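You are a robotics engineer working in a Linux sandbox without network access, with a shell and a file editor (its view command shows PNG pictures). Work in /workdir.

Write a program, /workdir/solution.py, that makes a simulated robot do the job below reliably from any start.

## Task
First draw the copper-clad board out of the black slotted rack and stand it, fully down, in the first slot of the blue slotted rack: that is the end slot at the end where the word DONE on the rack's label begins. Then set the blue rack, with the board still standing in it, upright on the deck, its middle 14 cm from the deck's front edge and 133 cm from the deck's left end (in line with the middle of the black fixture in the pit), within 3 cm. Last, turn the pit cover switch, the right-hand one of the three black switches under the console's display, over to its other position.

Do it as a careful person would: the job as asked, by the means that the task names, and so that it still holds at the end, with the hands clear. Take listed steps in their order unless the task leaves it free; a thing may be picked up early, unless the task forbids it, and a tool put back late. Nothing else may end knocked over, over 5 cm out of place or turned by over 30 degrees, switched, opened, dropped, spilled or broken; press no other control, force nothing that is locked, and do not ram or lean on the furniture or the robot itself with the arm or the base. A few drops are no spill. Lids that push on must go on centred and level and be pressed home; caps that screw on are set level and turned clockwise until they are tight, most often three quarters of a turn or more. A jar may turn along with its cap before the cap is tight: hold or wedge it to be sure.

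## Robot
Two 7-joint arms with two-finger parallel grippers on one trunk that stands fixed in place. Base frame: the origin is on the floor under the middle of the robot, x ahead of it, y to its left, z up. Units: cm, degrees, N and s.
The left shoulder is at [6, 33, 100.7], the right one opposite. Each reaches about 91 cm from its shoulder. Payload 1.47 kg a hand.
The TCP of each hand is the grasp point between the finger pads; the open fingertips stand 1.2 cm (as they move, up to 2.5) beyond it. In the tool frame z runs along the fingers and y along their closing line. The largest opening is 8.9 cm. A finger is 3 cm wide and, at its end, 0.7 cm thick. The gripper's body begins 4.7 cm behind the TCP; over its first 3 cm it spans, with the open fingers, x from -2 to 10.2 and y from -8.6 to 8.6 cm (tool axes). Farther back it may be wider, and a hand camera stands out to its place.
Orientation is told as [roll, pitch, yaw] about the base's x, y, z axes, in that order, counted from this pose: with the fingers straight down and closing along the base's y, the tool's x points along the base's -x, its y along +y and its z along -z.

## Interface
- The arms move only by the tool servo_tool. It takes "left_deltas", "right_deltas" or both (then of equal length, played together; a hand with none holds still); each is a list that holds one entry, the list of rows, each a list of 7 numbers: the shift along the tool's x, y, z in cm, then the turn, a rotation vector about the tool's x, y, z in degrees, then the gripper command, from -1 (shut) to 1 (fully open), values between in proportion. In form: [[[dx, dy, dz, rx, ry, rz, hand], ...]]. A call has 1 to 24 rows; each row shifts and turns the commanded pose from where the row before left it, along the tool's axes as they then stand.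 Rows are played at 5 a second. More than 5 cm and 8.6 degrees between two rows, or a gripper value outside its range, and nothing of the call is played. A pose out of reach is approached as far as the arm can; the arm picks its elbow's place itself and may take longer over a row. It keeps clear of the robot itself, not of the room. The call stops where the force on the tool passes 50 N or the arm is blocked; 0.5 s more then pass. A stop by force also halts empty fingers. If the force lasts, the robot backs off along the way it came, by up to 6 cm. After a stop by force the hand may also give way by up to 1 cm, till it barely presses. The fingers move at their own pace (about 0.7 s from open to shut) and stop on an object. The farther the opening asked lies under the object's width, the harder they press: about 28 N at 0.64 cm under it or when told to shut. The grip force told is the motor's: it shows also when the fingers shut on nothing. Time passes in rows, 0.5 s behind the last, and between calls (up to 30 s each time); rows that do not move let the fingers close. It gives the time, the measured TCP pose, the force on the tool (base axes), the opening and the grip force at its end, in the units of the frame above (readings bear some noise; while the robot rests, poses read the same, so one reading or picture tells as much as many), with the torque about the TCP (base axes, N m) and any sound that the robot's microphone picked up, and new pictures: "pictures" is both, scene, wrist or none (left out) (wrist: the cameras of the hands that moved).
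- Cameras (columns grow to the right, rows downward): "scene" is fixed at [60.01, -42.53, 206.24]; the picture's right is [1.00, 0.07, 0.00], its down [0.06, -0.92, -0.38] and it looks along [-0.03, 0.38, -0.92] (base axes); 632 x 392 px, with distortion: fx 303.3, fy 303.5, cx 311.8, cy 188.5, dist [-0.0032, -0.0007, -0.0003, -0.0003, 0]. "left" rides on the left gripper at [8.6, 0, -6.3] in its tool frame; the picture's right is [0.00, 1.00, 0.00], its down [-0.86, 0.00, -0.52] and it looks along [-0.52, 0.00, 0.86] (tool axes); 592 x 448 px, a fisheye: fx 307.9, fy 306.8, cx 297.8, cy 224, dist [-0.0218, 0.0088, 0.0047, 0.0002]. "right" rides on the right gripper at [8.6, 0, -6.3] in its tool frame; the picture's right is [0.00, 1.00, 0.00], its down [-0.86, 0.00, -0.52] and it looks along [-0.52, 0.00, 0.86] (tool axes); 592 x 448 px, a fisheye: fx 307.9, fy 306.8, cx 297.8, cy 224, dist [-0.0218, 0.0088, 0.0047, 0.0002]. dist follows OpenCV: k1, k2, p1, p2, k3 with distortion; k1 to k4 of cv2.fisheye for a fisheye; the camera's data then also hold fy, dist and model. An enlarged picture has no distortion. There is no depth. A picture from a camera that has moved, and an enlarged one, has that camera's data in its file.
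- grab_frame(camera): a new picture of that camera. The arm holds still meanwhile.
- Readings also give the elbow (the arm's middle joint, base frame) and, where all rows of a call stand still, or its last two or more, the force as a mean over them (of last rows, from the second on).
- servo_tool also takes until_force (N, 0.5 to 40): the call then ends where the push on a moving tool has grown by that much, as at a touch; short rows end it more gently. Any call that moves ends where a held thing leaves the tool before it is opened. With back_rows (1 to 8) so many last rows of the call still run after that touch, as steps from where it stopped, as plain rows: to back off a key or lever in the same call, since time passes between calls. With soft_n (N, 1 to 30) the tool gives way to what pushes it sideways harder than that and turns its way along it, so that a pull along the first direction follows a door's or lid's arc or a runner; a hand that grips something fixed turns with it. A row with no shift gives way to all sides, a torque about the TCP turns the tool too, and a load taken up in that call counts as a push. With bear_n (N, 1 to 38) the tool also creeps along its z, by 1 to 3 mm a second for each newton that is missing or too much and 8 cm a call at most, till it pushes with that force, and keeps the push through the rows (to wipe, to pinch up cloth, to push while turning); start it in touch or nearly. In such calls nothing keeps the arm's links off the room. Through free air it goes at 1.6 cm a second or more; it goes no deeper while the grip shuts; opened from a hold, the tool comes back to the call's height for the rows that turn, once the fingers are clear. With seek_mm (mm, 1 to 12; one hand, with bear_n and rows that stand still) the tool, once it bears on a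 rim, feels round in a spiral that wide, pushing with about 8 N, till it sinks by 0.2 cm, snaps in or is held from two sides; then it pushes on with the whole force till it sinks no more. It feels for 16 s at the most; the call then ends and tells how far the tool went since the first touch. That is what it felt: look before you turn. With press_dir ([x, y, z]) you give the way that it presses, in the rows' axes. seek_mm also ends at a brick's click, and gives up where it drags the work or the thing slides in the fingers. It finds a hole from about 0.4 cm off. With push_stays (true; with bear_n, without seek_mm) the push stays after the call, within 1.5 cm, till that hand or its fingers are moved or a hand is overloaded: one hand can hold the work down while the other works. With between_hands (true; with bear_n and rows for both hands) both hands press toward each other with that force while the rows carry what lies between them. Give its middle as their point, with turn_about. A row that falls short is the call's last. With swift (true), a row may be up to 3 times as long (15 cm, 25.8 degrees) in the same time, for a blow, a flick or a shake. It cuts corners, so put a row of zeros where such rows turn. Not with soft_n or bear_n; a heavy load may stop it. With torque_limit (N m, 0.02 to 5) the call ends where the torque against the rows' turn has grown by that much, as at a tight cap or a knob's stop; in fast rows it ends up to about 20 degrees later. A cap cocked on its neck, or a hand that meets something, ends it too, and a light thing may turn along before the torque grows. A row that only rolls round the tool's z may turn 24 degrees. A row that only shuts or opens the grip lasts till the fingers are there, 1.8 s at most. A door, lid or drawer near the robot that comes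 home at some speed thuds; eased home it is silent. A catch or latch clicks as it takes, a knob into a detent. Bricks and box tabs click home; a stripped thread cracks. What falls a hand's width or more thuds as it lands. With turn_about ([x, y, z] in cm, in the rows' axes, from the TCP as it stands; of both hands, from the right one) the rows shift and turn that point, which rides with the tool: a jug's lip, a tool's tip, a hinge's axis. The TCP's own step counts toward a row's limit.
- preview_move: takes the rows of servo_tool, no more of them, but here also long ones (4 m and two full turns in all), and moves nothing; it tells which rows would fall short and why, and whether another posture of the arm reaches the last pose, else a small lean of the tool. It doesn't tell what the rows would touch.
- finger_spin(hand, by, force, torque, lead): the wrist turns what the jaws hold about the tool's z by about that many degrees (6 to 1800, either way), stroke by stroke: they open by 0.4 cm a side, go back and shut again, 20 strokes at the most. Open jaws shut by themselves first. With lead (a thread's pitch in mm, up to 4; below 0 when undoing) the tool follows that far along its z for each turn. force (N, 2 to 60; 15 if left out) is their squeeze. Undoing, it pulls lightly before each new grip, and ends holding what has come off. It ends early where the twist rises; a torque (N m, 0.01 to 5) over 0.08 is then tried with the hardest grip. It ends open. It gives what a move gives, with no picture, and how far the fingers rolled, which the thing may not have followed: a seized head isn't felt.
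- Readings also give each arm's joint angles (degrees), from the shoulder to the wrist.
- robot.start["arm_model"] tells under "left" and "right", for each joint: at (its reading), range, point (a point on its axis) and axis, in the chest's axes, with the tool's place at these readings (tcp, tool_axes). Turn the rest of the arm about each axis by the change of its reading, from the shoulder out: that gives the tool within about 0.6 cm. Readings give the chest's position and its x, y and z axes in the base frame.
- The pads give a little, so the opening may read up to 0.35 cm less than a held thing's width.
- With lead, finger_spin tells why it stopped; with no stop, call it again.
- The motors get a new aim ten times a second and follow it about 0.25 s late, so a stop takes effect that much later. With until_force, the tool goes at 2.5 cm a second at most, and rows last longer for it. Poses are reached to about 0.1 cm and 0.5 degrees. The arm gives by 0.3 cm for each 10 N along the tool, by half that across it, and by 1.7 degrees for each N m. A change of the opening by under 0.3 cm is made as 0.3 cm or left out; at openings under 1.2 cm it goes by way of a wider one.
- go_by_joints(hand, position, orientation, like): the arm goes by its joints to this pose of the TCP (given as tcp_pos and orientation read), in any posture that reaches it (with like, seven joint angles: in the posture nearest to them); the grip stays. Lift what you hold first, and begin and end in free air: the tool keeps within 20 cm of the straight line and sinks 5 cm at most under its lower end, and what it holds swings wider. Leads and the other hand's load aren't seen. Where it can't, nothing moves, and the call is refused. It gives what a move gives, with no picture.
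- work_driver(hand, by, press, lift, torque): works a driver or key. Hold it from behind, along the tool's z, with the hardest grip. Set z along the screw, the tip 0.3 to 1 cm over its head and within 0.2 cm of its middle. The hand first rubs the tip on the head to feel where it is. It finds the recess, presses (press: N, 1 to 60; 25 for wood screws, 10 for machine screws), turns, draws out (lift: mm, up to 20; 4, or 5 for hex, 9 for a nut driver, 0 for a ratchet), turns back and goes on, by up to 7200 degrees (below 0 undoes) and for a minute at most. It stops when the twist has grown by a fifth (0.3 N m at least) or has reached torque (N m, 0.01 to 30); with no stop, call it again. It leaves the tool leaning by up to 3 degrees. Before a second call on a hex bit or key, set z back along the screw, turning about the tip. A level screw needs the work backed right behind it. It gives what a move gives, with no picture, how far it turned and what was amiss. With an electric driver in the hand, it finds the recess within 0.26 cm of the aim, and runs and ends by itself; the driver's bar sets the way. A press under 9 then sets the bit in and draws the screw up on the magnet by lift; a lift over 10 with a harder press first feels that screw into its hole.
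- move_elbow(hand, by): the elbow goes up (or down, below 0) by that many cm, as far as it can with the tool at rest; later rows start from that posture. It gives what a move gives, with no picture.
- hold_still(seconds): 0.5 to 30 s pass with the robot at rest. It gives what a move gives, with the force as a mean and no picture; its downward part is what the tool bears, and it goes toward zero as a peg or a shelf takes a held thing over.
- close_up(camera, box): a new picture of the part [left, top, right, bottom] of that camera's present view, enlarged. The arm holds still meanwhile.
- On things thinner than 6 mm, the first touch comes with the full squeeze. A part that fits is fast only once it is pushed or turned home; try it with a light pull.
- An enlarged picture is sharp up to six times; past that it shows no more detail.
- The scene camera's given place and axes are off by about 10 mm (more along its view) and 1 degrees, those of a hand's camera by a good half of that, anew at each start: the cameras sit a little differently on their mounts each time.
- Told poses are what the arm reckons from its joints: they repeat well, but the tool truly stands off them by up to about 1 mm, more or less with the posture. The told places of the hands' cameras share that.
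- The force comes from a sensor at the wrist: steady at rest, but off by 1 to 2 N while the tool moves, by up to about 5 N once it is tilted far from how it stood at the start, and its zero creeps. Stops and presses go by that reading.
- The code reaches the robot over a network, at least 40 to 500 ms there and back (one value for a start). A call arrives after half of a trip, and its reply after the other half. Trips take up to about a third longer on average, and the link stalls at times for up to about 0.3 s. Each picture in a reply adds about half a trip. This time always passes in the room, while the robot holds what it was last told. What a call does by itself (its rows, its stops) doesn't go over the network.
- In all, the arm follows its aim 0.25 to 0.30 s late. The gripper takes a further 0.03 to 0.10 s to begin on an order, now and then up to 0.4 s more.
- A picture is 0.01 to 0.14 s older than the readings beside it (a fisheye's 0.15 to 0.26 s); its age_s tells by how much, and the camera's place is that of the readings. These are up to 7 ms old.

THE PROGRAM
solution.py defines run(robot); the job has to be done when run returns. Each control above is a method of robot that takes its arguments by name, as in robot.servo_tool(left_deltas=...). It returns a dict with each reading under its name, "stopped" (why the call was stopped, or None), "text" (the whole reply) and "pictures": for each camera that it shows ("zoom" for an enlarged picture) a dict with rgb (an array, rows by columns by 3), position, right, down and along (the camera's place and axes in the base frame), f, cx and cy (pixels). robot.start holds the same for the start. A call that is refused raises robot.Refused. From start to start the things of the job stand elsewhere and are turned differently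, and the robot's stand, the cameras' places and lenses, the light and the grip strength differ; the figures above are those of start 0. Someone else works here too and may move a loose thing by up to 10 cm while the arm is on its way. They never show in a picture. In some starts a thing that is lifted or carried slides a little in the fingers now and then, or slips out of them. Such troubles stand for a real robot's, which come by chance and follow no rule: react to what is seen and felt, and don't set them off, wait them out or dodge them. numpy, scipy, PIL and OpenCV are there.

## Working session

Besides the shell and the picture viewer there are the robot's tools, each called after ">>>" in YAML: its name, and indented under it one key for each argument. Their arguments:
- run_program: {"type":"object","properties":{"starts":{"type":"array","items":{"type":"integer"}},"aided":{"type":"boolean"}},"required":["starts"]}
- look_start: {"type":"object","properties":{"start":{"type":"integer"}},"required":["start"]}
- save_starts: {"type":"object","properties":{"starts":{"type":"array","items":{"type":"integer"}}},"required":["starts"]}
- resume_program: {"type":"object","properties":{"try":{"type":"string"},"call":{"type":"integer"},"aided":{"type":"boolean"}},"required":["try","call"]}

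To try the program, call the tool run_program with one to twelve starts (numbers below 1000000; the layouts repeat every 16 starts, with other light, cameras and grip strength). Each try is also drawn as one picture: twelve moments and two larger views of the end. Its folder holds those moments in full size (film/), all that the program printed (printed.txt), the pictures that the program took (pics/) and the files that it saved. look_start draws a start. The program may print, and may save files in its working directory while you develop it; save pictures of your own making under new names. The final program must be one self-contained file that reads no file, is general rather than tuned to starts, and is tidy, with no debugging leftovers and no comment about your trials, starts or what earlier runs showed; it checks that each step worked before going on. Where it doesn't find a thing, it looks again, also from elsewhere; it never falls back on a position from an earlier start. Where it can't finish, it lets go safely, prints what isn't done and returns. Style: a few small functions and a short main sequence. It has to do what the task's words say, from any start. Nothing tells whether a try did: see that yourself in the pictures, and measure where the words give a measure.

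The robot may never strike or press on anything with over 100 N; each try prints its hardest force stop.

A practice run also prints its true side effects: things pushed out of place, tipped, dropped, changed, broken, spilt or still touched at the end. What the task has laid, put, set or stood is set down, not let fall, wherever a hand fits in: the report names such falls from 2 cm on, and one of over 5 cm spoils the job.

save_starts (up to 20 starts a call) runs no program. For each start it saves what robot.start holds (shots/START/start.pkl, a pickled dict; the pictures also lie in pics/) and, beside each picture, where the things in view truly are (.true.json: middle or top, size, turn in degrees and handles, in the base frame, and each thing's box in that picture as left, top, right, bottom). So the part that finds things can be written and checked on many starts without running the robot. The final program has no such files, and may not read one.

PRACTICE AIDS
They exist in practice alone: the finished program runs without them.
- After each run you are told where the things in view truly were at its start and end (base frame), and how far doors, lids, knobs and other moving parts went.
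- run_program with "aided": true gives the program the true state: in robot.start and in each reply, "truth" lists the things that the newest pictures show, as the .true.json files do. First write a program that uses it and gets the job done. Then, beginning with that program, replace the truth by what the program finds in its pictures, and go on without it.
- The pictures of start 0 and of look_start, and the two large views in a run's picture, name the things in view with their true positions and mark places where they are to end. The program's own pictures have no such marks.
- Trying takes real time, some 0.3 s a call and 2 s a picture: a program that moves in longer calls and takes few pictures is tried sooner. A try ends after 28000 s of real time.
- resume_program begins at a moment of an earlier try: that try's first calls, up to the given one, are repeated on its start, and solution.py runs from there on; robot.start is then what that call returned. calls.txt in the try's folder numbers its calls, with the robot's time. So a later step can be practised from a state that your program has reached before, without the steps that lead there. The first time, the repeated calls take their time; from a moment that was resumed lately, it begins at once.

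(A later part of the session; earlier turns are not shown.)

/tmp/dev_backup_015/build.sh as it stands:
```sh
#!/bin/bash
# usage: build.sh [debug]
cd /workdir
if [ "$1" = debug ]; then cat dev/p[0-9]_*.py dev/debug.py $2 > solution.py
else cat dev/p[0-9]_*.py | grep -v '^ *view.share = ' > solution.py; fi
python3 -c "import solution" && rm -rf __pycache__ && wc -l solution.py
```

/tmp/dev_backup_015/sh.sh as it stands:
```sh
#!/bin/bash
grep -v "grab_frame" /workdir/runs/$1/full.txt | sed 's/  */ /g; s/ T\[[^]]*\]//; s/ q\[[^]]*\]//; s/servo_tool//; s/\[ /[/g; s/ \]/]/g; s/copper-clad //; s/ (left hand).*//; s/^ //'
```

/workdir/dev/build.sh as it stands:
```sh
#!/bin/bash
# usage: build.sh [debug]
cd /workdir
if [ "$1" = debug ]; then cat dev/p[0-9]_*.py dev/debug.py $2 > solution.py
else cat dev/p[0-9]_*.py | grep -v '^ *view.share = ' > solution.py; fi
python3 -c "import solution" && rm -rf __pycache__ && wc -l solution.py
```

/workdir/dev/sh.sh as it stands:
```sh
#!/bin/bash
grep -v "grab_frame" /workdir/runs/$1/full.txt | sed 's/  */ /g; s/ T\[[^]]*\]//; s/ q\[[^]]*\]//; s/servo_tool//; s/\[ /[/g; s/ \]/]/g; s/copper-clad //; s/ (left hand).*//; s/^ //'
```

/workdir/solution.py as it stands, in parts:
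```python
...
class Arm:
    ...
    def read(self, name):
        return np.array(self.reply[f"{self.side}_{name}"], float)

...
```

View /workdir/runs/016_start505/film.png

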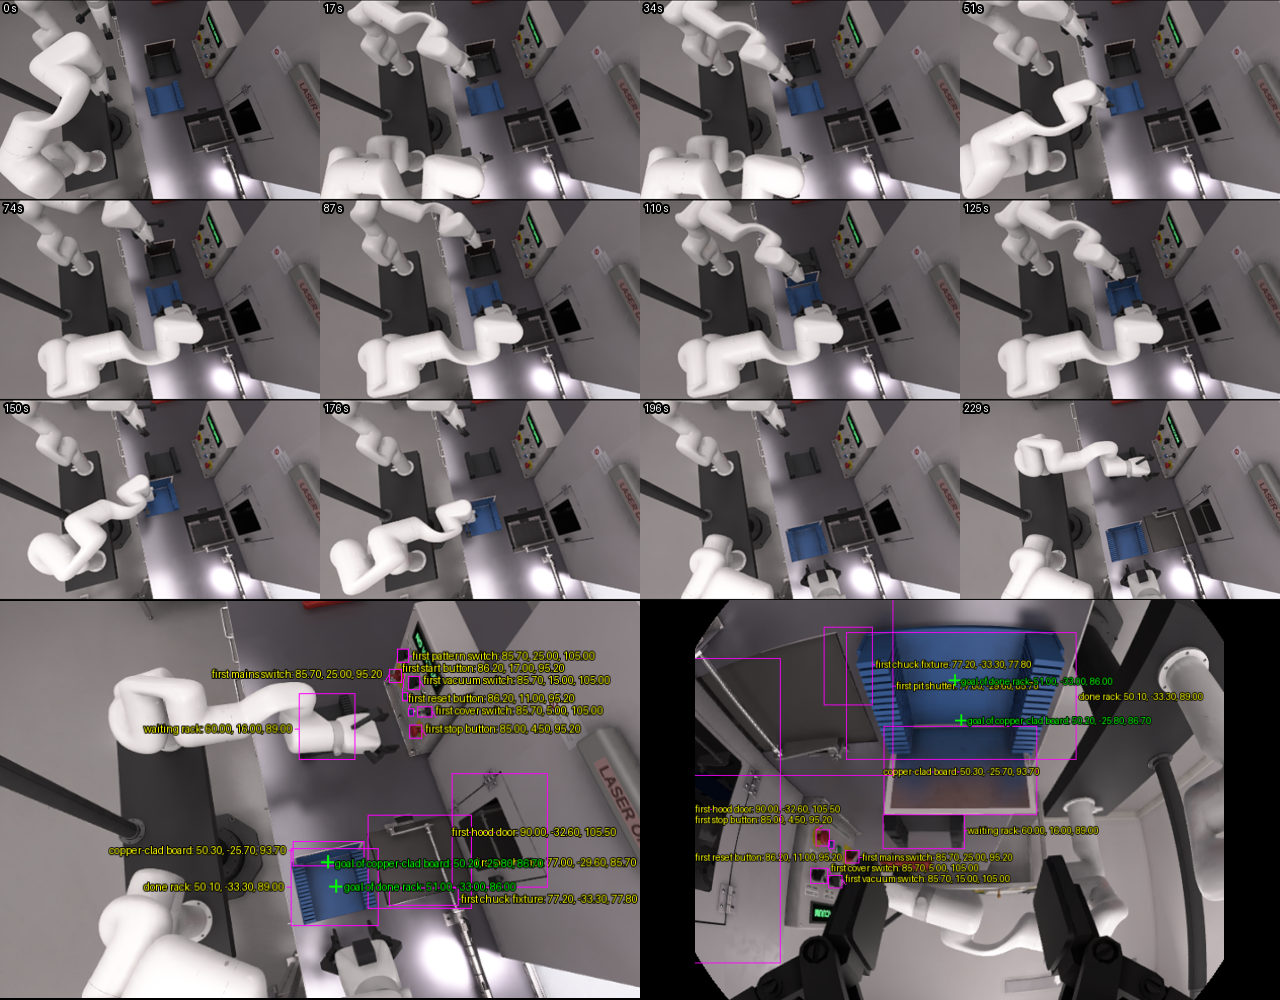

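```bash
cd /workdir && dev/build.sh && grep -n -i -E "share =|debug|truth|open\(|pickle|trial run|start [0-9]|print\(" solution.py; grep -n "#" solution.py; python3 - <<'E'
import ast,re
src=open('/workdir/solution.py').read(); tree=ast.parse(src)
names=set()
for n in tree.body:
    if isinstance(n,(ast.FunctionDef,ast.ClassDef)):
        names.add(n.name)
        if isinstance(n,ast.ClassDef): names|={m.name for m in n.body if isinstance(m,ast.FunctionDef)}
    elif isinstance(n,ast.Assign): names|={x.id for t in n.targets for x in ast.walk(t) if isinstance(x,ast.Name)}
    elif isinstance(n,(ast.Import,ast.ImportFrom)): names|={a.asname or a.name for a in n.names}
print('unused:',[x for x in names if len(re.findall(r'\b'+x+r'\b',src))<2])
print('longest:',sorted([(n.end_lineno-n.lineno+1,n.name) for n in ast.walk(tree) if isinstance(n,ast.FunctionDef)])[-5:])
E
```

```text
959 solution.py
825:            print("The board is not in the hand; looking for it.")
955:        print("The job is done.")
957:        print(f"Not done: {', '.join(to_do)} ({reason}).")
19:FIRST_SLOT, OTHER_SLOTS = SLOTS[-1], SLOTS[:-1]  # with the label toward the robot, DONE begins at the left
40:# ---------------------------------------------------------------- geometry
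96:# ---------------------------------------------------------------- pictures
213:# ---------------------------------------------------------------- finding the racks
342:# ---------------------------------------------------------------- finding the board
401:# ---------------------------------------------------------------- finding the deck and the switch
507:# ---------------------------------------------------------------- the arms
596:# ---------------------------------------------------------------- looking round
677:# ---------------------------------------------------------------- the board
839:# ---------------------------------------------------------------- the blue rack
875:# ---------------------------------------------------------------- the switch
943:# ---------------------------------------------------------------- the job
unused: []
longest: [(19, 'read_switch'), (20, 'match_edges'), (21, 'move_board'), (23, 'turn_switch'), (28, 'switch_pixel')]
```

>>> run_program:
  starts: [7010,7011,7012,7013,7014,7015,7016,7017,7018,7019,7020,7021]

```text
start 7010: the program ran to its end; ended at 224 s after 124 calls; force stops 0; side effects: none; picture: runs/017_start7010/film.png
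truly, at the start (base frame, cm): copper-clad board middle [60.0, 23.6, 93.7], turned -90.0 degrees; first slot of the done rack top [57.6, -2.7, 86.7], turned -90.0 degrees; done rack middle [57.6, -10.2, 89.0], turned -90.0 degrees; front deck top [50.0, -30.0, 86.0], turned -90.0 degrees; first cover switch middle [85.7, 5.0, 105.0], turned to 0.0 degrees (shut 0.0, open 60.0); first supply cupboard latch middle [39.3, -5.0, 79.1], turned to 0.0 degrees (shut 0.0, open 90.0)
truly, at the end (base frame, cm): copper-clad board middle [50.7, -25.9, 93.7], turned 90.0 degrees; first slot of the done rack top [50.7, -25.8, 86.7], turned -90.0 degrees; done rack middle [50.7, -33.3, 89.0], turned -90.0 degrees; front deck top [50.0, -30.0, 86.0], turned -90.0 degrees; first cover switch middle [85.7, 5.0, 105.0], turned to 60.0 degrees (shut 0.0, open 60.0); first stop button middle [85.0, 4.5, 95.2], slid to 0.0 (shut 0.0, open 0.5); first vacuum switch middle [85.7, 15.0, 105.0], turned to 0.0 degrees (shut 0.0, open 60.0); first reset button middle [86.2, 11.0, 95.2], slid to -0.0 (shut 0.0, open 0.4); first start button middle [86.2, 17.0, 95.2], slid to -0.0 (shut 0.0, open 0.4); waiting rack middle [60.0, 15.7, 89.0], turned -90.0 degrees; first pattern switch middle [85.7, 25.0, 105.0], turned to 0.0 degrees (shut 0.0, open 60.0); first mains switch middle [85.7, 25.0, 95.2], turned to 90.0 degrees (shut 0.0, open 90.0); first pit shutter middle [77.0, -29.6, 85.7], slid to 19.98 (shut 20.0, open 0.0); first hood door middle [90.0, -32.6, 105.5], turned to 0.0 degrees (shut 0.0, open 110.0); first chuck fixture middle [77.2, -33.3, 77.8], slid to 0.0 (shut 0.0, open 32.3)
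truly, parts that move: first cover switch turns from 0 (shut) to 60 (open) degrees: 0 at the start, 0 to 60 on the way, 60 at the end; first supply cupboard latch turns from 0 (shut) to 90 (open) degrees: 0 at the start, 0 to 0 on the way, 0 at the end; first filter cupboard latch turns from 0 (shut) to 90 (open) degrees: 0 at the start, 0 to 0 on the way, 0 at the end; first stop button slides from 0 (shut) to 5 (open) mm: 0 at the start, 0 to 0 on the way, 0 at the end; first vacuum switch turns from 0 (shut) to 60 (open) degrees: 0 at the start, 0 to 0 on the way, 0 at the end; first reset button slides from 0 (shut) to 4 (open) mm: -0 at the start, -0 to -0 on the way, -0 at the end; first start button slides from 0 (shut) to 4 (open) mm: -0 at the start, -0 to -0 on the way, -0 at the end; first pattern switch turns from 0 (shut) to 60 (open) degrees: 0 at the start, 0 to 0 on the way, 0 at the end
The job is done.

start 7011: the program ran to its end; ended at 205 s after 108 calls; force stops 0; side effects: none; picture: runs/017_start7011/film.png
truly, at the start (base frame, cm): copper-clad board middle [60.0, 23.6, 93.7], turned -90.0 degrees; first slot of the done rack top [58.4, 1.2, 86.7], turned -90.0 degrees; done rack middle [58.4, -6.3, 89.0], turned -90.0 degrees; front deck top [50.0, -30.0, 86.0], turned -90.0 degrees; first cover switch middle [85.7, 5.0, 105.0], turned to 0.0 degrees (shut 0.0, open 60.0); waiting rack middle [60.0, 16.0, 89.0], turned -90.0 degrees
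truly, at the end (base frame, cm): copper-clad board middle [50.6, -26.0, 93.7], turned 90.0 degrees; first slot of the done rack top [50.6, -25.9, 86.7], turned -90.0 degrees; done rack middle [50.5, -33.4, 89.0], turned -90.0 degrees; front deck top [50.0, -30.0, 86.0], turned -90.0 degrees; first cover switch middle [85.7, 5.0, 105.0], turned to 59.8 degrees (shut 0.0, open 60.0); first stop button middle [85.0, 4.5, 95.2], slid to 0.0 (shut 0.0, open 0.5); first vacuum switch middle [85.7, 15.0, 105.0], turned to 0.0 degrees (shut 0.0, open 60.0); first reset button middle [86.2, 11.0, 95.2], slid to -0.0 (shut 0.0, open 0.4); first start button middle [86.2, 17.0, 95.2], slid to -0.0 (shut 0.0, open 0.4); waiting rack middle [60.0, 15.8, 89.0], turned -90.0 degrees; first pattern switch middle [85.7, 25.0, 105.0], turned to 0.0 degrees (shut 0.0, open 60.0); first mains switch middle [85.7, 25.0, 95.2], turned to 90.0 degrees (shut 0.0, open 90.0); first pit shutter middle [77.0, -29.6, 85.7], slid to 19.98 (shut 20.0, open 0.0); first hood door middle [90.0, -32.6, 105.5], turned to 0.0 degrees (shut 0.0, open 110.0); first chuck fixture middle [77.2, -33.3, 77.8], slid to 0.0 (shut 0.0, open 32.3)
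truly, parts that move: first cover switch turns from 0 (shut) to 60 (open) degrees: 0 at the start, 0 to 59.8 on the way, 59.8 at the end; first filter cupboard latch turns from 0 (shut) to 90 (open) degrees: 0 at the start, 0 to 0 on the way, 0 at the end; first vacuum switch turns from 0 (shut) to 60 (open) degrees: 0 at the start, 0 to 0 on the way, 0 at the end; first stop button slides from 0 (shut) to 5 (open) mm: 0 at the start, 0 to 0 on the way, 0 at the end; first supply cupboard latch turns from 0 (shut) to 90 (open) degrees: 0 at the start, 0 to 0 on the way, 0 at the end; first reset button slides from 0 (shut) to 4 (open) mm: -0 at the start, -0 to -0 on the way, -0 at the end; first pattern switch turns from 0 (shut) to 60 (open) degrees: 0 at the start, 0 to 0 on the way, 0 at the end; first start button slides from 0 (shut) to 4 (open) mm: -0 at the start, -0 to -0 on the way, -0 at the end
The job is done.

start 7012: the program ran to its end; ended at 197 s after 106 calls; force stops 0; side effects: none; picture: runs/017_start7012/film.png
truly, at the start (base frame, cm): copper-clad board middle [60.0, 18.6, 93.7], turned -90.0 degrees; first slot of the done rack top [55.2, -5.7, 86.7], turned -90.0 degrees; done rack middle [55.2, -13.2, 89.0], turned -90.0 degrees; front deck top [50.0, -35.0, 86.0], turned -90.0 degrees; first cover switch middle [85.7, 0.0, 105.0], turned to 0.0 degrees (shut 0.0, open 60.0); first supply cupboard latch middle [39.3, -10.0, 79.1], turned to 0.0 degrees (shut 0.0, open 90.0)
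truly, at the end (base frame, cm): copper-clad board middle [50.2, -30.8, 93.7], turned 90.0 degrees; first slot of the done rack top [50.2, -30.6, 86.7], turned -90.0 degrees; done rack middle [50.2, -38.1, 89.0], turned -90.0 degrees; front deck top [50.0, -35.0, 86.0], turned -90.0 degrees; first cover switch middle [85.7, 0.0, 105.0], turned to 60.0 degrees (shut 0.0, open 60.0); first stop button middle [85.0, -0.5, 95.2], slid to 0.0 (shut 0.0, open 0.5); first vacuum switch middle [85.7, 10.0, 105.0], turned to 0.0 degrees (shut 0.0, open 60.0); first reset button middle [86.2, 6.0, 95.2], slid to -0.0 (shut 0.0, open 0.4); first start button middle [86.2, 12.0, 95.2], slid to -0.0 (shut 0.0, open 0.4); waiting rack middle [60.0, 11.0, 89.0], turned -90.0 degrees; first pattern switch middle [85.7, 20.0, 105.0], turned to 0.0 degrees (shut 0.0, open 60.0); first mains switch middle [85.7, 20.0, 95.2], turned to 90.0 degrees (shut 0.0, open 90.0); first pit shutter middle [77.0, -34.6, 85.7], slid to 19.98 (shut 20.0, open 0.0); first hood door middle [90.0, -37.6, 105.5], turned to 0.0 degrees (shut 0.0, open 110.0)
truly, parts that move: first cover switch turns from 0 (shut) to 60 (open) degrees: 0 at the start, 0 to 60 on the way, 60 at the end; first supply cupboard latch turns from 0 (shut) to 90 (open) degrees: 0 at the start, 0 to 0 on the way, 0 at the end; first filter cupboard latch turns from 0 (shut) to 90 (open) degrees: 0 at the start, 0 to 0 on the way, 0 at the end; first stop button slides from 0 (shut) to 5 (open) mm: 0 at the start, 0 to 0 on the way, 0 at the end; first vacuum switch turns from 0 (shut) to 60 (open) degrees: 0 at the start, 0 to 0 on the way, 0 at the end; first reset button slides from 0 (shut) to 4 (open) mm: -0 at the start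, -0 to -0 on the way, -0 at the end; first start button slides from 0 (shut) to 4 (open) mm: -0 at the start, -0 to -0 on the way, -0 at the end; first pattern switch turns from 0 (shut) to 60 (open) degrees: 0 at the start, 0 to 0 on the way, 0 at the end
The job is done.

start 7013: the program ran to its end; ended at 259 s after 133 calls; force stops 0; side effects: none; picture: runs/017_start7013/film.png
truly, at the start (base frame, cm): copper-clad board middle [55.0, 23.6, 93.7], turned -90.0 degrees; first slot of the done rack top [53.4, 1.1, 86.7], turned -90.0 degrees; done rack middle [53.4, -6.4, 89.0], turned -90.0 degrees; front deck top [45.0, -30.0, 86.0], turned -90.0 degrees; first cover switch middle [80.7, 5.0, 105.0], turned to 0.0 degrees (shut 0.0, open 60.0); first supply cupboard latch middle [34.3, -5.0, 79.1], turned to 0.0 degrees (shut 0.0, open 90.0)
truly, at the end (base frame, cm): copper-clad board middle [45.5, -25.8, 93.7], turned 90.0 degrees; first slot of the done rack top [45.2, -25.6, 86.7], turned -90.0 degrees; done rack middle [45.2, -33.1, 89.0], turned -90.0 degrees; front deck top [45.0, -30.0, 86.0], turned -90.0 degrees; first cover switch middle [80.7, 5.0, 105.0], turned to 59.9 degrees (shut 0.0, open 60.0); first stop button middle [80.0, 4.5, 95.2], slid to 0.0 (shut 0.0, open 0.5); first vacuum switch middle [80.7, 15.0, 105.0], turned to 0.0 degrees (shut 0.0, open 60.0); first reset button middle [81.2, 11.0, 95.2], slid to -0.0 (shut 0.0, open 0.4); first start button middle [81.2, 17.0, 95.2], slid to -0.0 (shut 0.0, open 0.4); waiting rack middle [55.0, 16.0, 89.0], turned -90.0 degrees; first pattern switch middle [80.7, 25.0, 105.0], turned to 0.0 degrees (shut 0.0, open 60.0); first mains switch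 middle [80.7, 25.0, 95.2], turned to 90.0 degrees (shut 0.0, open 90.0); first pit shutter middle [72.0, -29.6, 85.7], slid to 19.98 (shut 20.0, open 0.0); first hood door middle [85.0, -32.6, 105.5], turned to 0.0 degrees (shut 0.0, open 110.0); first chuck fixture middle [72.2, -33.3, 77.8], slid to 0.0 (shut 0.0, open 32.3)
truly, parts that move: first cover switch turns from 0 (shut) to 60 (open) degrees: 0 at the start, 0 to 59.9 on the way, 59.9 at the end; first supply cupboard latch turns from 0 (shut) to 90 (open) degrees: 0 at the start, 0 to 0 on the way, 0 at the end; first filter cupboard latch turns from 0 (shut) to 90 (open) degrees: 0 at the start, 0 to 0 on the way, 0 at the end; first vacuum switch turns from 0 (shut) to 60 (open) degrees: 0 at the start, 0 to 0 on the way, 0 at the end; first pattern switch turns from 0 (shut) to 60 (open) degrees: 0 at the start, 0 to 0 on the way, 0 at the end; first stop button slides from 0 (shut) to 5 (open) mm: 0 at the start, 0 to 0 on the way, 0 at the end; first reset button slides from 0 (shut) to 4 (open) mm: -0 at the start, -0 to -0 on the way, -0 at the end; first start button slides from 0 (shut) to 4 (open) mm: -0 at the start, -0 to -0 on the way, -0 at the end
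The job is done.

start 7014: the program ran to its end; ended at 236 s after 111 calls; force stops 0; side effects: none; picture: runs/017_start7014/film.png
truly, at the start (base frame, cm): copper-clad board middle [60.0, 23.6, 93.7], turned -90.0 degrees; first slot of the done rack top [57.1, -1.5, 86.7], turned -90.0 degrees; done rack middle [57.1, -9.0, 89.0], turned -90.0 degrees; front deck top [50.0, -30.0, 86.0], turned -90.0 degrees; first cover switch middle [85.7, 5.0, 105.0], turned to 0.0 degrees (shut 0.0, open 60.0); first supply cupboard latch middle [39.3, -5.0, 79.1], turned to 0.0 degrees (shut 0.0, open 90.0)
truly, at the end (base frame, cm): copper-clad board middle [50.1, -25.4, 93.7], turned -90.0 degrees; first slot of the done rack top [50.2, -25.6, 86.7], turned -90.0 degrees; done rack middle [50.2, -33.1, 89.0], turned -90.0 degrees; front deck top [50.0, -30.0, 86.0], turned -90.0 degrees; first cover switch middle [85.7, 5.0, 105.0], turned to 60.0 degrees (shut 0.0, open 60.0); first stop button middle [85.0, 4.5, 95.2], slid to 0.0 (shut 0.0, open 0.5); first vacuum switch middle [85.7, 15.0, 105.0], turned to 0.0 degrees (shut 0.0, open 60.0); first reset button middle [86.2, 11.0, 95.2], slid to -0.0 (shut 0.0, open 0.4); first start button middle [86.2, 17.0, 95.2], slid to -0.0 (shut 0.0, open 0.4); waiting rack middle [60.0, 16.0, 89.0], turned -90.0 degrees; first pattern switch middle [85.7, 25.0, 105.0], turned to 0.0 degrees (shut 0.0, open 60.0); first mains switch middle [85.7, 25.0, 95.2], turned to 90.0 degrees (shut 0.0, open 90.0); first pit shutter middle [77.0, -29.6, 85.7], slid to 19.98 (shut 20.0, open 0.0); first hood door middle [90.0, -32.6, 105.5], turned to 0.0 degrees (shut 0.0, open 110.0); first chuck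 fixture middle [77.2, -33.3, 77.8], slid to 0.0 (shut 0.0, open 32.3)
truly, parts that move: first cover switch turns from 0 (shut) to 60 (open) degrees: 0 at the start, 0 to 60 on the way, 60 at the end; first supply cupboard latch turns from 0 (shut) to 90 (open) degrees: 0 at the start, 0 to 0 on the way, 0 at the end; first filter cupboard latch turns from 0 (shut) to 90 (open) degrees: 0 at the start, 0 to 0 on the way, 0 at the end; first stop button slides from 0 (shut) to 5 (open) mm: 0 at the start, 0 to 0 on the way, 0 at the end; first vacuum switch turns from 0 (shut) to 60 (open) degrees: 0 at the start, 0 to 0 on the way, 0 at the end; first reset button slides from 0 (shut) to 4 (open) mm: -0 at the start, -0 to -0 on the way, -0 at the end; first start button slides from 0 (shut) to 4 (open) mm: -0 at the start, -0 to -0 on the way, -0 at the end; first pattern switch turns from 0 (shut) to 60 (open) degrees: 0 at the start, 0 to 0 on the way, 0 at the end
The job is done.

start 7015: the program ran to its end; ended at 203 s after 108 calls; force stops 0; side effects: none; picture: runs/017_start7015/film.png
truly, at the start (base frame, cm): copper-clad board middle [60.0, 28.6, 93.7], turned -90.0 degrees; first slot of the done rack top [57.8, 6.1, 86.7], turned -90.0 degrees; done rack middle [57.8, -1.4, 89.0], turned -90.0 degrees; front deck top [50.0, -25.0, 86.0], turned -90.0 degrees; first cover switch middle [85.7, 10.0, 105.0], turned to 0.0 degrees (shut 0.0, open 60.0); waiting rack middle [60.0, 21.0, 89.0], turned -90.0 degrees
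truly, at the end (base frame, cm): copper-clad board middle [50.5, -20.3, 93.7], turned -90.0 degrees; first slot of the done rack top [50.4, -20.4, 86.7], turned -90.0 degrees; done rack middle [50.3, -27.9, 89.0], turned -90.0 degrees; front deck top [50.0, -25.0, 86.0], turned -90.0 degrees; first cover switch middle [85.7, 10.0, 105.0], turned to 60.0 degrees (shut 0.0, open 60.0); first stop button middle [85.0, 9.5, 95.2], slid to 0.0 (shut 0.0, open 0.5); first vacuum switch middle [85.7, 20.0, 105.0], turned to 0.0 degrees (shut 0.0, open 60.0); first reset button middle [86.2, 16.0, 95.2], slid to -0.0 (shut 0.0, open 0.4); first start button middle [86.2, 22.0, 95.2], slid to -0.0 (shut 0.0, open 0.4); waiting rack middle [60.0, 21.0, 89.0], turned -90.0 degrees; first pattern switch middle [85.7, 30.0, 105.0], turned to 0.0 degrees (shut 0.0, open 60.0); first mains switch middle [85.7, 30.0, 95.2], turned to 90.0 degrees (shut 0.0, open 90.0); first pit shutter middle [77.0, -24.6, 85.7], slid to 19.98 (shut 20.0, open 0.0); first hood door middle [90.0, -27.6, 105.5], turned to 0.0 degrees (shut 0.0, open 110.0); first chuck fixture middle [77.2, -28.3, 77.8], slid to 0.0 (shut 0.0, open 32.3)
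truly, parts that move: first cover switch turns from 0 (shut) to 60 (open) degrees: 0 at the start, 0 to 60 on the way, 60 at the end; first filter cupboard latch turns from 0 (shut) to 90 (open) degrees: 0 at the start, 0 to 0 on the way, 0 at the end; first vacuum switch turns from 0 (shut) to 60 (open) degrees: 0 at the start, 0 to 0 on the way, 0 at the end; first stop button slides from 0 (shut) to 5 (open) mm: 0 at the start, 0 to 0 on the way, 0 at the end; first reset button slides from 0 (shut) to 4 (open) mm: -0 at the start, -0 to -0 on the way, -0 at the end; first supply cupboard latch turns from 0 (shut) to 90 (open) degrees: 0 at the start, 0 to 0 on the way, 0 at the end; first start button slides from 0 (shut) to 4 (open) mm: -0 at the start, -0 to -0 on the way, -0 at the end; first pattern switch turns from 0 (shut) to 60 (open) degrees: 0 at the start, 0 to 0 on the way, 0 at the end
The job is done.

start 7016: the program ran to its end; ended at 244 s after 110 calls; force stops 0; side effects: none; picture: runs/017_start7016/film.png
truly, at the start (base frame, cm): copper-clad board middle [55.0, 18.6, 93.7], turned -90.0 degrees; first slot of the done rack top [51.3, -3.0, 86.7], turned -90.0 degrees; done rack middle [51.3, -10.5, 89.0], turned -90.0 degrees; front deck top [45.0, -35.0, 86.0], turned -90.0 degrees; first cover switch middle [80.7, 0.0, 105.0], turned to 0.0 degrees (shut 0.0, open 60.0); waiting rack middle [55.0, 11.0, 89.0], turned -90.0 degrees
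truly, at the end (base frame, cm): copper-clad board middle [45.6, -30.7, 93.7], turned 90.0 degrees; first slot of the done rack top [45.5, -30.6, 86.7], turned -90.0 degrees; done rack middle [45.5, -38.1, 89.0], turned -90.0 degrees; front deck top [45.0, -35.0, 86.0], turned -90.0 degrees; first cover switch middle [80.7, 0.0, 105.0], turned to 59.9 degrees (shut 0.0, open 60.0); first stop button middle [80.0, -0.5, 95.2], slid to 0.0 (shut 0.0, open 0.5); first vacuum switch middle [80.7, 10.0, 105.0], turned to 0.0 degrees (shut 0.0, open 60.0); first reset button middle [81.2, 6.0, 95.2], slid to -0.0 (shut 0.0, open 0.4); first start button middle [81.2, 12.0, 95.2], slid to -0.0 (shut 0.0, open 0.4); waiting rack middle [55.0, 11.0, 89.0], turned -90.0 degrees; first pattern switch middle [80.7, 20.0, 105.0], turned to 0.0 degrees (shut 0.0, open 60.0); first mains switch middle [80.7, 20.0, 95.2], turned to 90.0 degrees (shut 0.0, open 90.0); first pit shutter middle [72.0, -34.6, 85.7], slid to 19.98 (shut 20.0, open 0.0); first hood door middle [85.0, -37.6, 105.5], turned to 0.0 degrees (shut 0.0, open 110.0); first chuck fixture middle [72.2, -38.3, 77.8], slid to 0.0 (shut 0.0, open 32.3)
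truly, parts that move: first cover switch turns from 0 (shut) to 60 (open) degrees: 0 at the start, 0 to 60 on the way, 59.9 at the end; first filter cupboard latch turns from 0 (shut) to 90 (open) degrees: 0 at the start, 0 to 0 on the way, 0 at the end; first vacuum switch turns from 0 (shut) to 60 (open) degrees: 0 at the start, 0 to 0 on the way, 0 at the end; first pattern switch turns from 0 (shut) to 60 (open) degrees: 0 at the start, 0 to 0 on the way, 0 at the end; first supply cupboard latch turns from 0 (shut) to 90 (open) degrees: 0 at the start, 0 to 0 on the way, 0 at the end; first stop button slides from 0 (shut) to 5 (open) mm: 0 at the start, 0 to 0 on the way, 0 at the end; first reset button slides from 0 (shut) to 4 (open) mm: -0 at the start, -0 to -0 on the way, -0 at the end; first start button slides from 0 (shut) to 4 (open) mm: -0 at the start, -0 to -0 on the way, -0 at the end
The job is done.

start 7017: the program ran to its end; ended at 221 s after 111 calls; force stops 0; side effects: none; picture: runs/017_start7017/film.png
truly, at the start (base frame, cm): copper-clad board middle [60.0, 23.6, 93.7], turned -90.0 degrees; first slot of the done rack top [55.4, -0.4, 86.7], turned -90.0 degrees; done rack middle [55.4, -7.9, 89.0], turned -90.0 degrees; front deck top [50.0, -30.0, 86.0], turned -90.0 degrees; first cover switch middle [85.7, 5.0, 105.0], turned to 0.0 degrees (shut 0.0, open 60.0); waiting rack middle [60.0, 16.0, 89.0], turned -90.0 degrees
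truly, at the end (base frame, cm): copper-clad board middle [50.3, -25.3, 93.7], turned -90.0 degrees; first slot of the done rack top [50.5, -25.4, 86.7], turned -90.0 degrees; done rack middle [50.5, -32.9, 89.0], turned -90.0 degrees; front deck top [50.0, -30.0, 86.0], turned -90.0 degrees; first cover switch middle [85.7, 5.0, 105.0], turned to 60.0 degrees (shut 0.0, open 60.0); first stop button middle [85.0, 4.5, 95.2], slid to 0.0 (shut 0.0, open 0.5); first vacuum switch middle [85.7, 15.0, 105.0], turned to 0.0 degrees (shut 0.0, open 60.0); first reset button middle [86.2, 11.0, 95.2], slid to -0.0 (shut 0.0, open 0.4); first start button middle [86.2, 17.0, 95.2], slid to -0.0 (shut 0.0, open 0.4); waiting rack middle [60.0, 16.0, 89.0], turned -90.0 degrees; first pattern switch middle [85.7, 25.0, 105.0], turned to 0.0 degrees (shut 0.0, open 60.0); first mains switch middle [85.7, 25.0, 95.2], turned to 90.0 degrees (shut 0.0, open 90.0); first pit shutter middle [77.0, -29.6, 85.7], slid to 19.98 (shut 20.0, open 0.0); first hood door middle [90.0, -32.6, 105.5], turned to 0.0 degrees (shut 0.0, open 110.0); first chuck fixture middle [77.2, -33.3, 77.8], slid to 0.0 (shut 0.0, open 32.3)
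truly, parts that move: first cover switch turns from 0 (shut) to 60 (open) degrees: 0 at the start, 0 to 60 on the way, 60 at the end; first filter cupboard latch turns from 0 (shut) to 90 (open) degrees: 0 at the start, 0 to 0 on the way, 0 at the end; first supply cupboard latch turns from 0 (shut) to 90 (open) degrees: 0 at the start, 0 to 0 on the way, 0 at the end; first stop button slides from 0 (shut) to 5 (open) mm: 0 at the start, 0 to 0 on the way, 0 at the end; first vacuum switch turns from 0 (shut) to 60 (open) degrees: 0 at the start, 0 to 0 on the way, 0 at the end; first reset button slides from 0 (shut) to 4 (open) mm: -0 at the start, -0 to -0 on the way, -0 at the end; first start button slides from 0 (shut) to 4 (open) mm: -0 at the start, -0 to -0 on the way, -0 at the end; first chuck fixture slides from 0 (shut) to 323 (open) mm: 0 at the start, 0 to 0 on the way, 0 at the end
The job is done.

start 7018: the program ran to its end; ended at 214 s after 109 calls; force stops 0; side effects: none; picture: runs/017_start7018/film.png
truly, at the start (base frame, cm): copper-clad board middle [60.0, 18.6, 93.7], turned -90.0 degrees; first slot of the done rack top [55.7, -12.2, 86.7], turned -90.0 degrees; done rack middle [55.7, -19.7, 89.0], turned -90.0 degrees; front deck top [50.0, -35.0, 86.0], turned -90.0 degrees; first cover switch middle [85.7, 0.0, 105.0], turned to 0.0 degrees (shut 0.0, open 60.0); first supply cupboard latch middle [39.3, -10.0, 79.1], turned to 0.0 degrees (shut 0.0, open 90.0)
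truly, at the end (base frame, cm): copper-clad board middle [50.5, -30.7, 93.7], turned -90.0 degrees; first slot of the done rack top [50.4, -30.8, 86.7], turned -90.0 degrees; done rack middle [50.4, -38.3, 89.0], turned -90.0 degrees; front deck top [50.0, -35.0, 86.0], turned -90.0 degrees; first cover switch middle [85.7, 0.0, 105.0], turned to 60.0 degrees (shut 0.0, open 60.0); first stop button middle [85.0, -0.5, 95.2], slid to 0.0 (shut 0.0, open 0.5); first vacuum switch middle [85.7, 10.0, 105.0], turned to 0.0 degrees (shut 0.0, open 60.0); first reset button middle [86.2, 6.0, 95.2], slid to -0.0 (shut 0.0, open 0.4); first start button middle [86.2, 12.0, 95.2], slid to -0.0 (shut 0.0, open 0.4); waiting rack middle [60.0, 11.0, 89.0], turned -90.0 degrees; first pattern switch middle [85.7, 20.0, 105.0], turned to 0.0 degrees (shut 0.0, open 60.0); first mains switch middle [85.7, 20.0, 95.2], turned to 90.0 degrees (shut 0.0, open 90.0); first pit shutter middle [77.0, -34.6, 85.7], slid to 19.98 (shut 20.0, open 0.0); first hood door middle [90.0, -37.6, 105.5], turned to 0.0 degrees (shut 0.0, open 110.0); first chuck fixture middle [77.2, -38.3, 77.8], slid to 0.0 (shut 0.0, open 32.3)
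truly, parts that move: first cover switch turns from 0 (shut) to 60 (open) degrees: 0 at the start, 0 to 60 on the way, 60 at the end; first supply cupboard latch turns from 0 (shut) to 90 (open) degrees: 0 at the start, 0 to 0 on the way, 0 at the end; first filter cupboard latch turns from 0 (shut) to 90 (open) degrees: 0 at the start, 0 to 0 on the way, 0 at the end; first stop button slides from 0 (shut) to 5 (open) mm: 0 at the start, 0 to 0 on the way, 0 at the end; first vacuum switch turns from 0 (shut) to 60 (open) degrees: 0 at the start, 0 to 0 on the way, 0 at the end; first reset button slides from 0 (shut) to 4 (open) mm: -0 at the start, -0 to -0 on the way, -0 at the end; first chuck fixture slides from 0 (shut) to 323 (open) mm: 0 at the start, 0 to 0 on the way, 0 at the end; first hood door turns from 0 (shut) to 110 (open) degrees: 0 at the start, 0 to 0 on the way, 0 at the end
The job is done.

start 7019: the program ran to its end; ended at 273 s after 119 calls; force stops 0; side effects: none; picture: runs/017_start7019/film.png
truly, at the start (base frame, cm): copper-clad board middle [55.0, 18.6, 93.7], turned -90.0 degrees; first slot of the done rack top [52.7, -12.1, 86.7], turned -90.0 degrees; done rack middle [52.7, -19.6, 89.0], turned -90.0 degrees; front deck top [45.0, -35.0, 86.0], turned -90.0 degrees; first cover switch middle [80.7, 0.0, 105.0], turned to 0.0 degrees (shut 0.0, open 60.0); waiting rack middle [55.0, 11.0, 89.0], turned -90.0 degrees; first supply cupboard latch middle [34.3, -10.0, 79.1], turned to 0.0 degrees (shut 0.0, open 90.0)
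truly, at the end (base frame, cm): copper-clad board middle [45.3, -30.7, 93.7], turned 90.0 degrees; first slot of the done rack top [45.1, -30.6, 86.7], turned -90.0 degrees; done rack middle [45.1, -38.1, 89.0], turned -90.0 degrees; front deck top [45.0, -35.0, 86.0], turned -90.0 degrees; first cover switch middle [80.7, 0.0, 105.0], turned to 60.0 degrees (shut 0.0, open 60.0); first stop button middle [80.0, -0.5, 95.2], slid to 0.0 (shut 0.0, open 0.5); first vacuum switch middle [80.7, 10.0, 105.0], turned to 0.0 degrees (shut 0.0, open 60.0); first reset button middle [81.2, 6.0, 95.2], slid to -0.0 (shut 0.0, open 0.4); first start button middle [81.2, 12.0, 95.2], slid to -0.0 (shut 0.0, open 0.4); waiting rack middle [55.0, 10.9, 89.0], turned -90.0 degrees; first pattern switch middle [80.7, 20.0, 105.0], turned to 0.0 degrees (shut 0.0, open 60.0); first mains switch middle [80.7, 20.0, 95.2], turned to 90.0 degrees (shut 0.0, open 90.0); first pit shutter middle [72.0, -34.6, 85.7], slid to 19.98 (shut 20.0, open 0.0); first hood door middle [85.1, -37.6, 105.5], turned to 0.0 degrees (shut 0.0, open 110.0); first chuck fixture middle [72.2, -38.3, 77.8], slid to 0.0 (shut 0.0, open 32.3)
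truly, parts that move: first cover switch turns from 0 (shut) to 60 (open) degrees: 0 at the start, 0 to 60 on the way, 60 at the end; first supply cupboard latch turns from 0 (shut) to 90 (open) degrees: 0 at the start, 0 to 0 on the way, 0 at the end; first filter cupboard latch turns from 0 (shut) to 90 (open) degrees: 0 at the start, 0 to 0 on the way, 0 at the end; first pattern switch turns from 0 (shut) to 60 (open) degrees: 0 at the start, 0 to 0 on the way, 0 at the end; first vacuum switch turns from 0 (shut) to 60 (open) degrees: 0 at the start, 0 to 0 on the way, 0 at the end; first stop button slides from 0 (shut) to 5 (open) mm: 0 at the start, 0 to 0 on the way, 0 at the end; first reset button slides from 0 (shut) to 4 (open) mm: -0 at the start, -0 to -0 on the way, -0 at the end; first start button slides from 0 (shut) to 4 (open) mm: -0 at the start, -0 to -0 on the way, -0 at the end
The job is done.

start 7020: the program ran to its end; ended at 221 s after 107 calls; force stops 0; side effects: none; picture: runs/017_start7020/film.png
truly, at the start (base frame, cm): copper-clad board middle [55.0, 28.6, 93.7], turned -90.0 degrees; first slot of the done rack top [51.9, 6.2, 86.7], turned -90.0 degrees; done rack middle [51.9, -1.3, 89.0], turned -90.0 degrees; front deck top [45.0, -25.0, 86.0], turned -90.0 degrees; first cover switch middle [80.7, 10.0, 105.0], turned to 0.0 degrees (shut 0.0, open 60.0); waiting rack middle [55.0, 21.0, 89.0], turned -90.0 degrees
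truly, at the end (base frame, cm): copper-clad board middle [45.5, -21.0, 93.7], turned 90.0 degrees; first slot of the done rack top [45.3, -20.8, 86.7], turned -90.0 degrees; done rack middle [45.3, -28.3, 89.0], turned -90.0 degrees; front deck top [45.0, -25.0, 86.0], turned -90.0 degrees; first cover switch middle [80.7, 10.0, 105.0], turned to 60.0 degrees (shut 0.0, open 60.0); first stop button middle [80.0, 9.5, 95.2], slid to 0.0 (shut 0.0, open 0.5); first vacuum switch middle [80.7, 20.0, 105.0], turned to 0.0 degrees (shut 0.0, open 60.0); first reset button middle [81.2, 16.0, 95.2], slid to -0.0 (shut 0.0, open 0.4); first start button middle [81.2, 22.0, 95.2], slid to -0.0 (shut 0.0, open 0.4); waiting rack middle [55.0, 21.0, 89.0], turned -90.0 degrees; first pattern switch middle [80.7, 30.0, 105.0], turned to 0.0 degrees (shut 0.0, open 60.0); first mains switch middle [80.7, 30.0, 95.2], turned to 90.0 degrees (shut 0.0, open 90.0); first pit shutter middle [72.0, -24.6, 85.7], slid to 19.98 (shut 20.0, open 0.0); first hood door middle [85.0, -27.6, 105.5], turned to 0.0 degrees (shut 0.0, open 110.0); first chuck fixture middle [72.2, -28.3, 77.8], slid to 0.0 (shut 0.0, open 32.3)
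truly, parts that move: first cover switch turns from 0 (shut) to 60 (open) degrees: 0 at the start, 0 to 60 on the way, 60 at the end; first filter cupboard latch turns from 0 (shut) to 90 (open) degrees: 0 at the start, 0 to 0 on the way, 0 at the end; first vacuum switch turns from 0 (shut) to 60 (open) degrees: 0 at the start, 0 to 0 on the way, 0 at the end; first pattern switch turns from 0 (shut) to 60 (open) degrees: 0 at the start, 0 to 0 on the way, 0 at the end; first supply cupboard latch turns from 0 (shut) to 90 (open) degrees: 0 at the start, 0 to 0 on the way, 0 at the end; first stop button slides from 0 (shut) to 5 (open) mm: 0 at the start, 0 to 0 on the way, 0 at the end; first reset button slides from 0 (shut) to 4 (open) mm: -0 at the start, -0 to -0 on the way, -0 at the end; first start button slides from 0 (shut) to 4 (open) mm: -0 at the start, -0 to -0 on the way, -0 at the end
The job is done.

start 7021: the program ran to its end; ended at 204 s after 111 calls; force stops 0; side effects: none; picture: runs/017_start7021/film.png
truly, at the start (base frame, cm): copper-clad board middle [60.0, 23.6, 93.7], turned -90.0 degrees; first slot of the done rack top [55.7, 1.8, 86.7], turned -90.0 degrees; done rack middle [55.7, -5.7, 89.0], turned -90.0 degrees; front deck top [50.0, -30.0, 86.0], turned -90.0 degrees; first cover switch middle [85.7, 5.0, 105.0], turned to 0.0 degrees (shut 0.0, open 60.0); waiting rack middle [60.0, 16.0, 89.0], turned -90.0 degrees
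truly, at the end (base frame, cm): copper-clad board middle [50.1, -25.6, 93.7], turned -90.0 degrees; first slot of the done rack top [50.1, -25.8, 86.7], turned -90.0 degrees; done rack middle [50.1, -33.3, 89.0], turned -90.0 degrees; front deck top [50.0, -30.0, 86.0], turned -90.0 degrees; first cover switch middle [85.7, 5.0, 105.0], turned to 60.0 degrees (shut 0.0, open 60.0); first stop button middle [85.0, 4.5, 95.2], slid to 0.0 (shut 0.0, open 0.5); first vacuum switch middle [85.7, 15.0, 105.0], turned to 0.0 degrees (shut 0.0, open 60.0); first reset button middle [86.2, 11.0, 95.2], slid to -0.0 (shut 0.0, open 0.4); first start button middle [86.2, 17.0, 95.2], slid to -0.0 (shut 0.0, open 0.4); waiting rack middle [60.0, 16.0, 89.0], turned -90.0 degrees; first pattern switch middle [85.7, 25.0, 105.0], turned to 0.0 degrees (shut 0.0, open 60.0); first mains switch middle [85.7, 25.0, 95.2], turned to 90.0 degrees (shut 0.0, open 90.0); first pit shutter middle [77.0, -29.6, 85.7], slid to 19.98 (shut 20.0, open 0.0); first hood door middle [90.0, -32.6, 105.5], turned to 0.0 degrees (shut 0.0, open 110.0); first chuck fixture middle [77.2, -33.3, 77.8], slid to 0.0 (shut 0.0, open 32.3)
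truly, parts that move: first cover switch turns from 0 (shut) to 60 (open) degrees: 0 at the start, 0 to 60 on the way, 60 at the end; first filter cupboard latch turns from 0 (shut) to 90 (open) degrees: 0 at the start, 0 to 0 on the way, 0 at the end; first supply cupboard latch turns from 0 (shut) to 90 (open) degrees: 0 at the start, 0 to 0 on the way, 0 at the end; first stop button slides from 0 (shut) to 5 (open) mm: 0 at the start, 0 to 0 on the way, 0 at the end; first vacuum switch turns from 0 (shut) to 60 (open) degrees: 0 at the start, 0 to 0 on the way, 0 at the end; first reset button slides from 0 (shut) to 4 (open) mm: -0 at the start, -0 to -0 on the way, -0 at the end; first start button slides from 0 (shut) to 4 (open) mm: -0 at the start, -0 to -0 on the way, -0 at the end; first pattern switch turns from 0 (shut) to 60 (open) degrees: 0 at the start, 0 to 0 on the way, 0 at the end
The job is done.
```

```bash
cd /workdir && dev/sh.sh 016_start510 | sed -n '/> move_board/,/= move_board/p' | cut -c1-190; ls runs/017_start7010; sed -n '36,80p' runs/017_start7010/calls.txt | cut -c1-200
```

```text
> move_board
#34  right t=68.6 [54.15 -29.56 112.69] [0.3 -34.7 89.4] F[0.2 -0.1 0.3] w8.88 
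> search_black_rack
#35  left t=71.4 [53.08 9.66 109.67] [0. 24.9 -180.] F[0.3 0.2 -0.6] w8.88 
= find_rack V15 -> P[59.96 15.94 85.82 0. 0. 0.07] 0.792
= search_black_rack -> P[59.96 15.94 85.82 0. 0. 0.07] 
> hover_over_board
#37  left t=75.7 [59.91 23.35 105.35] [-0.2 24.8 -179.9] F[0.3 0.1 -0.7] w2.76 
= find_rack V16 -> P[60.01 15.91 85.85 0. 0. 0.16] 0.815
= board_slot V16 -> 7.500 (0.883, 7.800, 0.371)
= hover_over_board -> (P[60.01 15.91 85.85 0. 0. 0.16], 7.500) 
> take_board
#39  left t=78.9 [59.91 23.33 105.35] [-0.2 24.8 -179.9] F[0.4 0.4 -0.7] w2.76 
#40  left t=83.1 [59.83 23.35 97.58] [-0.2 24.8 -179.9] F[0.4 0.3 -0.7] w2.76 4
#41  left t=84.5 [59.83 23.37 97.58] [-0.2 24.8 180.] F[0.4 0.7 -0.5] w0.12 
= take_board -> None 
> insert_board
> draw_up
#42  left t=88.0 [59.86 23.31 105.14] [-0.2 24.8 -179.9] F[0.3 0.3 -2.1] w0.12 
> sight_board
#43  right t=89.2 [54.13 -29.59 112.69] [0.4 -34.7 89.4] F[0.5 0.3 0.3] w8.88 
= fit_board_face V17 -> P[60.26 23.32 101.29 0.18 0.26 0.18] (0.217, 0.953)
= sight_board -> P[60.26 23.32 101.29 0.18 0.26 0.18] 
= draw_up -> None 
> line_up
#45  left t=95.2 [57.79 11.55 104.94] [-0.2 24.8 -180.] F[0.3 0.2 -2.] w0.12 2.5
#46  left t=100.7 [55.7 -0.21 104.77] [-0.2 24.8 179.6] F[0.4 0.2 -2.4] w0.12 2.5
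#47  left t=105.7 [53.86 -9.95 104.63] [-0.1 24.8 179.6] F[0.4 0.2 -2.] w0.12 2.5
= fit_board_edge V18 -> P[54.26 -10.04 100.78 0.09 0.26 -0.14] (0.956, [-0.1 0.21])
= find_rack V18 -> P[54.3 -17.25 85.88 0. 0. 0.19] 0.952
> sight_board
#49  right t=109.0 [54.13 -29.59 112.69] [0.4 -34.7 89.4] F[0.4 0.3 0.2] w8.88 
= fit_board_face V19 -> P[54.07 -10.04 99.71 0.09 -1.52 -0.15] (0.257, 0.953)
= sight_board -> P[54.07 -10.04 99.71 0.09 -1.52 -0.15] 
#51  left t=110.9 [54.22 -9.95 105.49] [-0.3 23.1 179.5] F[0.2 0.2 -2.] w0.12 2.5
= fit_board_edge V20 -> P[54.28 -10.02 100.57 0.28 0.18 -0.24] (1.000, [0. -0.08])
= find_rack V20 -> P[54.35 -17.26 85.84 0. 0. 0.18] 0.902
> sight_board
#53  right t=114.8 [54.13 -29.59 112.69] [0.4 -34.7 89.4] F[0.5 0.3 0.4] w8.88 
= fit_board_face V21 -> P[54.32 -10.02 100.51 0.28 0.22 -0.24] (0.257, 0.953)
= sight_board -> P[54.32 -10.02 100.51 0.28 0.22 -0.24] 
= line_up -> P[54.35 -17.26 85.84 0. 0. 0.18] 
> feel_for_slot
#55  left t=117.3 [54.25 -9.96 104.19] [-0.3 23.1 -180.] F[0.5 0.4 -1.9] w0.12 2.5
#56  left t=118.5 [54.28 -9.74 104.4] [-0.2 23.1 -180.] F[0.2 0.2 -1.9] w0.12 
#57  left t=121.8 [54.19 -9.68 102.88] [-0.3 23.1 -180.] F[0.2 0.2 -2.] w0.12 2.5
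= feel_for_slot -> True 
#58  left t=126.1 [54.31 -9.72 98.52] [-0.3 23.2 -179.9] F[0.5 0.3 0.] w0.12 4 STOP stopped in row 18
= fit_board_edge V22 -> P[54.42 -9.75 93.54 0.28 0.12 0.32] (0.989, [0.05 -0.04])
= find_rack V22 -> P[54.3 -17.27 85.89 0. 0. 0.21] 0.961
> sight_board
#60  right t=129.8 [54.13 -29.59 112.69] [0.3 -34.7 89.4] F[0.4 0.4 0.3] w8.88 
= fit_board_face V23 -> P[54.36 -9.75 93.55 0.28 0.07 0.32] (0.171, 0.797)
= sight_board -> P[54.36 -9.75 93.55 0.28 0.07 0.32] 
= insert_board -> P[54.3 -17.27 85.89 0. 0. 0.21] 
#62  left t=131.5 [54.32 -9.73 98.52] [-0.3 23.2 -180.] F[0.5 0.2 -0.5] w2.8 
#63  left t=133.1 [54.32 -9.71 106.54] [-0.2 23.2 -180.] F[0.3 0.5 -0.6] w2.8 
#64  left t=135.7 [50.27 12.79 117.84] [0.3 24.9 -179.8] F[0.2 0.2 -0.6] w8.88 
> board_stands
#65  right t=136.8 [54.32 -29.61 112.5] [0.3 -34.7 90.] F[0.3 0. 0.4] w8.88 
> sight_board
#66  right t=138.0 [54.32 -29.61 112.49] [0.3 -34.7 89.9] F[0.3 0. 0.4] w8.88 
= fit_board_face V24 -> P[54.35 -9.77 93.53 -0. 0.11 0.21] (0.202, 0.844)
= sight_board -> P[54.35 -9.77 93.53 -0. 0.11 0.21] 
= board_stands -> True 
= move_board -> P[54.3 -17.27 85.89 0. 0. 0.21] 
calls.txt
film
film.png
pics
printed.txt
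solution.py
36 62.7 s grab_frame
37 65.9 s servo_tool
38 66.0 s grab_frame
39 68.9 s servo_tool
40 73.1 s servo_tool
41 74.6 s servo_tool
42 78.2 s servo_tool
43 79.5 s servo_tool
44 79.6 s grab_frame
45 85.5 s servo_tool
46 90.9 s servo_tool
47 93.0 s servo_tool
48 93.0 s grab_frame
49 95.9 s servo_tool
50 96.0 s grab_frame
51 98.5 s servo_tool
52 99.7 s servo_tool
53 100.9 s servo_tool
54 102.2 s servo_tool
55 103.4 s servo_tool
56 105.5 s servo_tool
57 107.0 s servo_tool
58 108.2 s servo_tool
59 109.4 s servo_tool
60 110.7 s servo_tool
61 111.9 s servo_tool
62 113.1 s servo_tool
63 115.2 s servo_tool
64 116.8 s servo_tool
65 118.1 s servo_tool
66 119.3 s servo_tool
67 120.6 s servo_tool
68 121.8 s servo_tool
69 123.0 s servo_tool
70 124.3 s servo_tool
71 127.7 s servo_tool
72 132.2 s servo_tool
73 132.3 s grab_frame
74 135.0 s servo_tool
75 135.1 s grab_frame
76 136.9 s servo_tool
77 138.5 s servo_tool
78 141.1 s servo_tool
79 142.4 s servo_tool
80 143.6 s servo_tool
```

```bash
cd /workdir && cp solution.py dev/clean_017.py && dev/build.sh debug
```

```text
1025 solution.py
```

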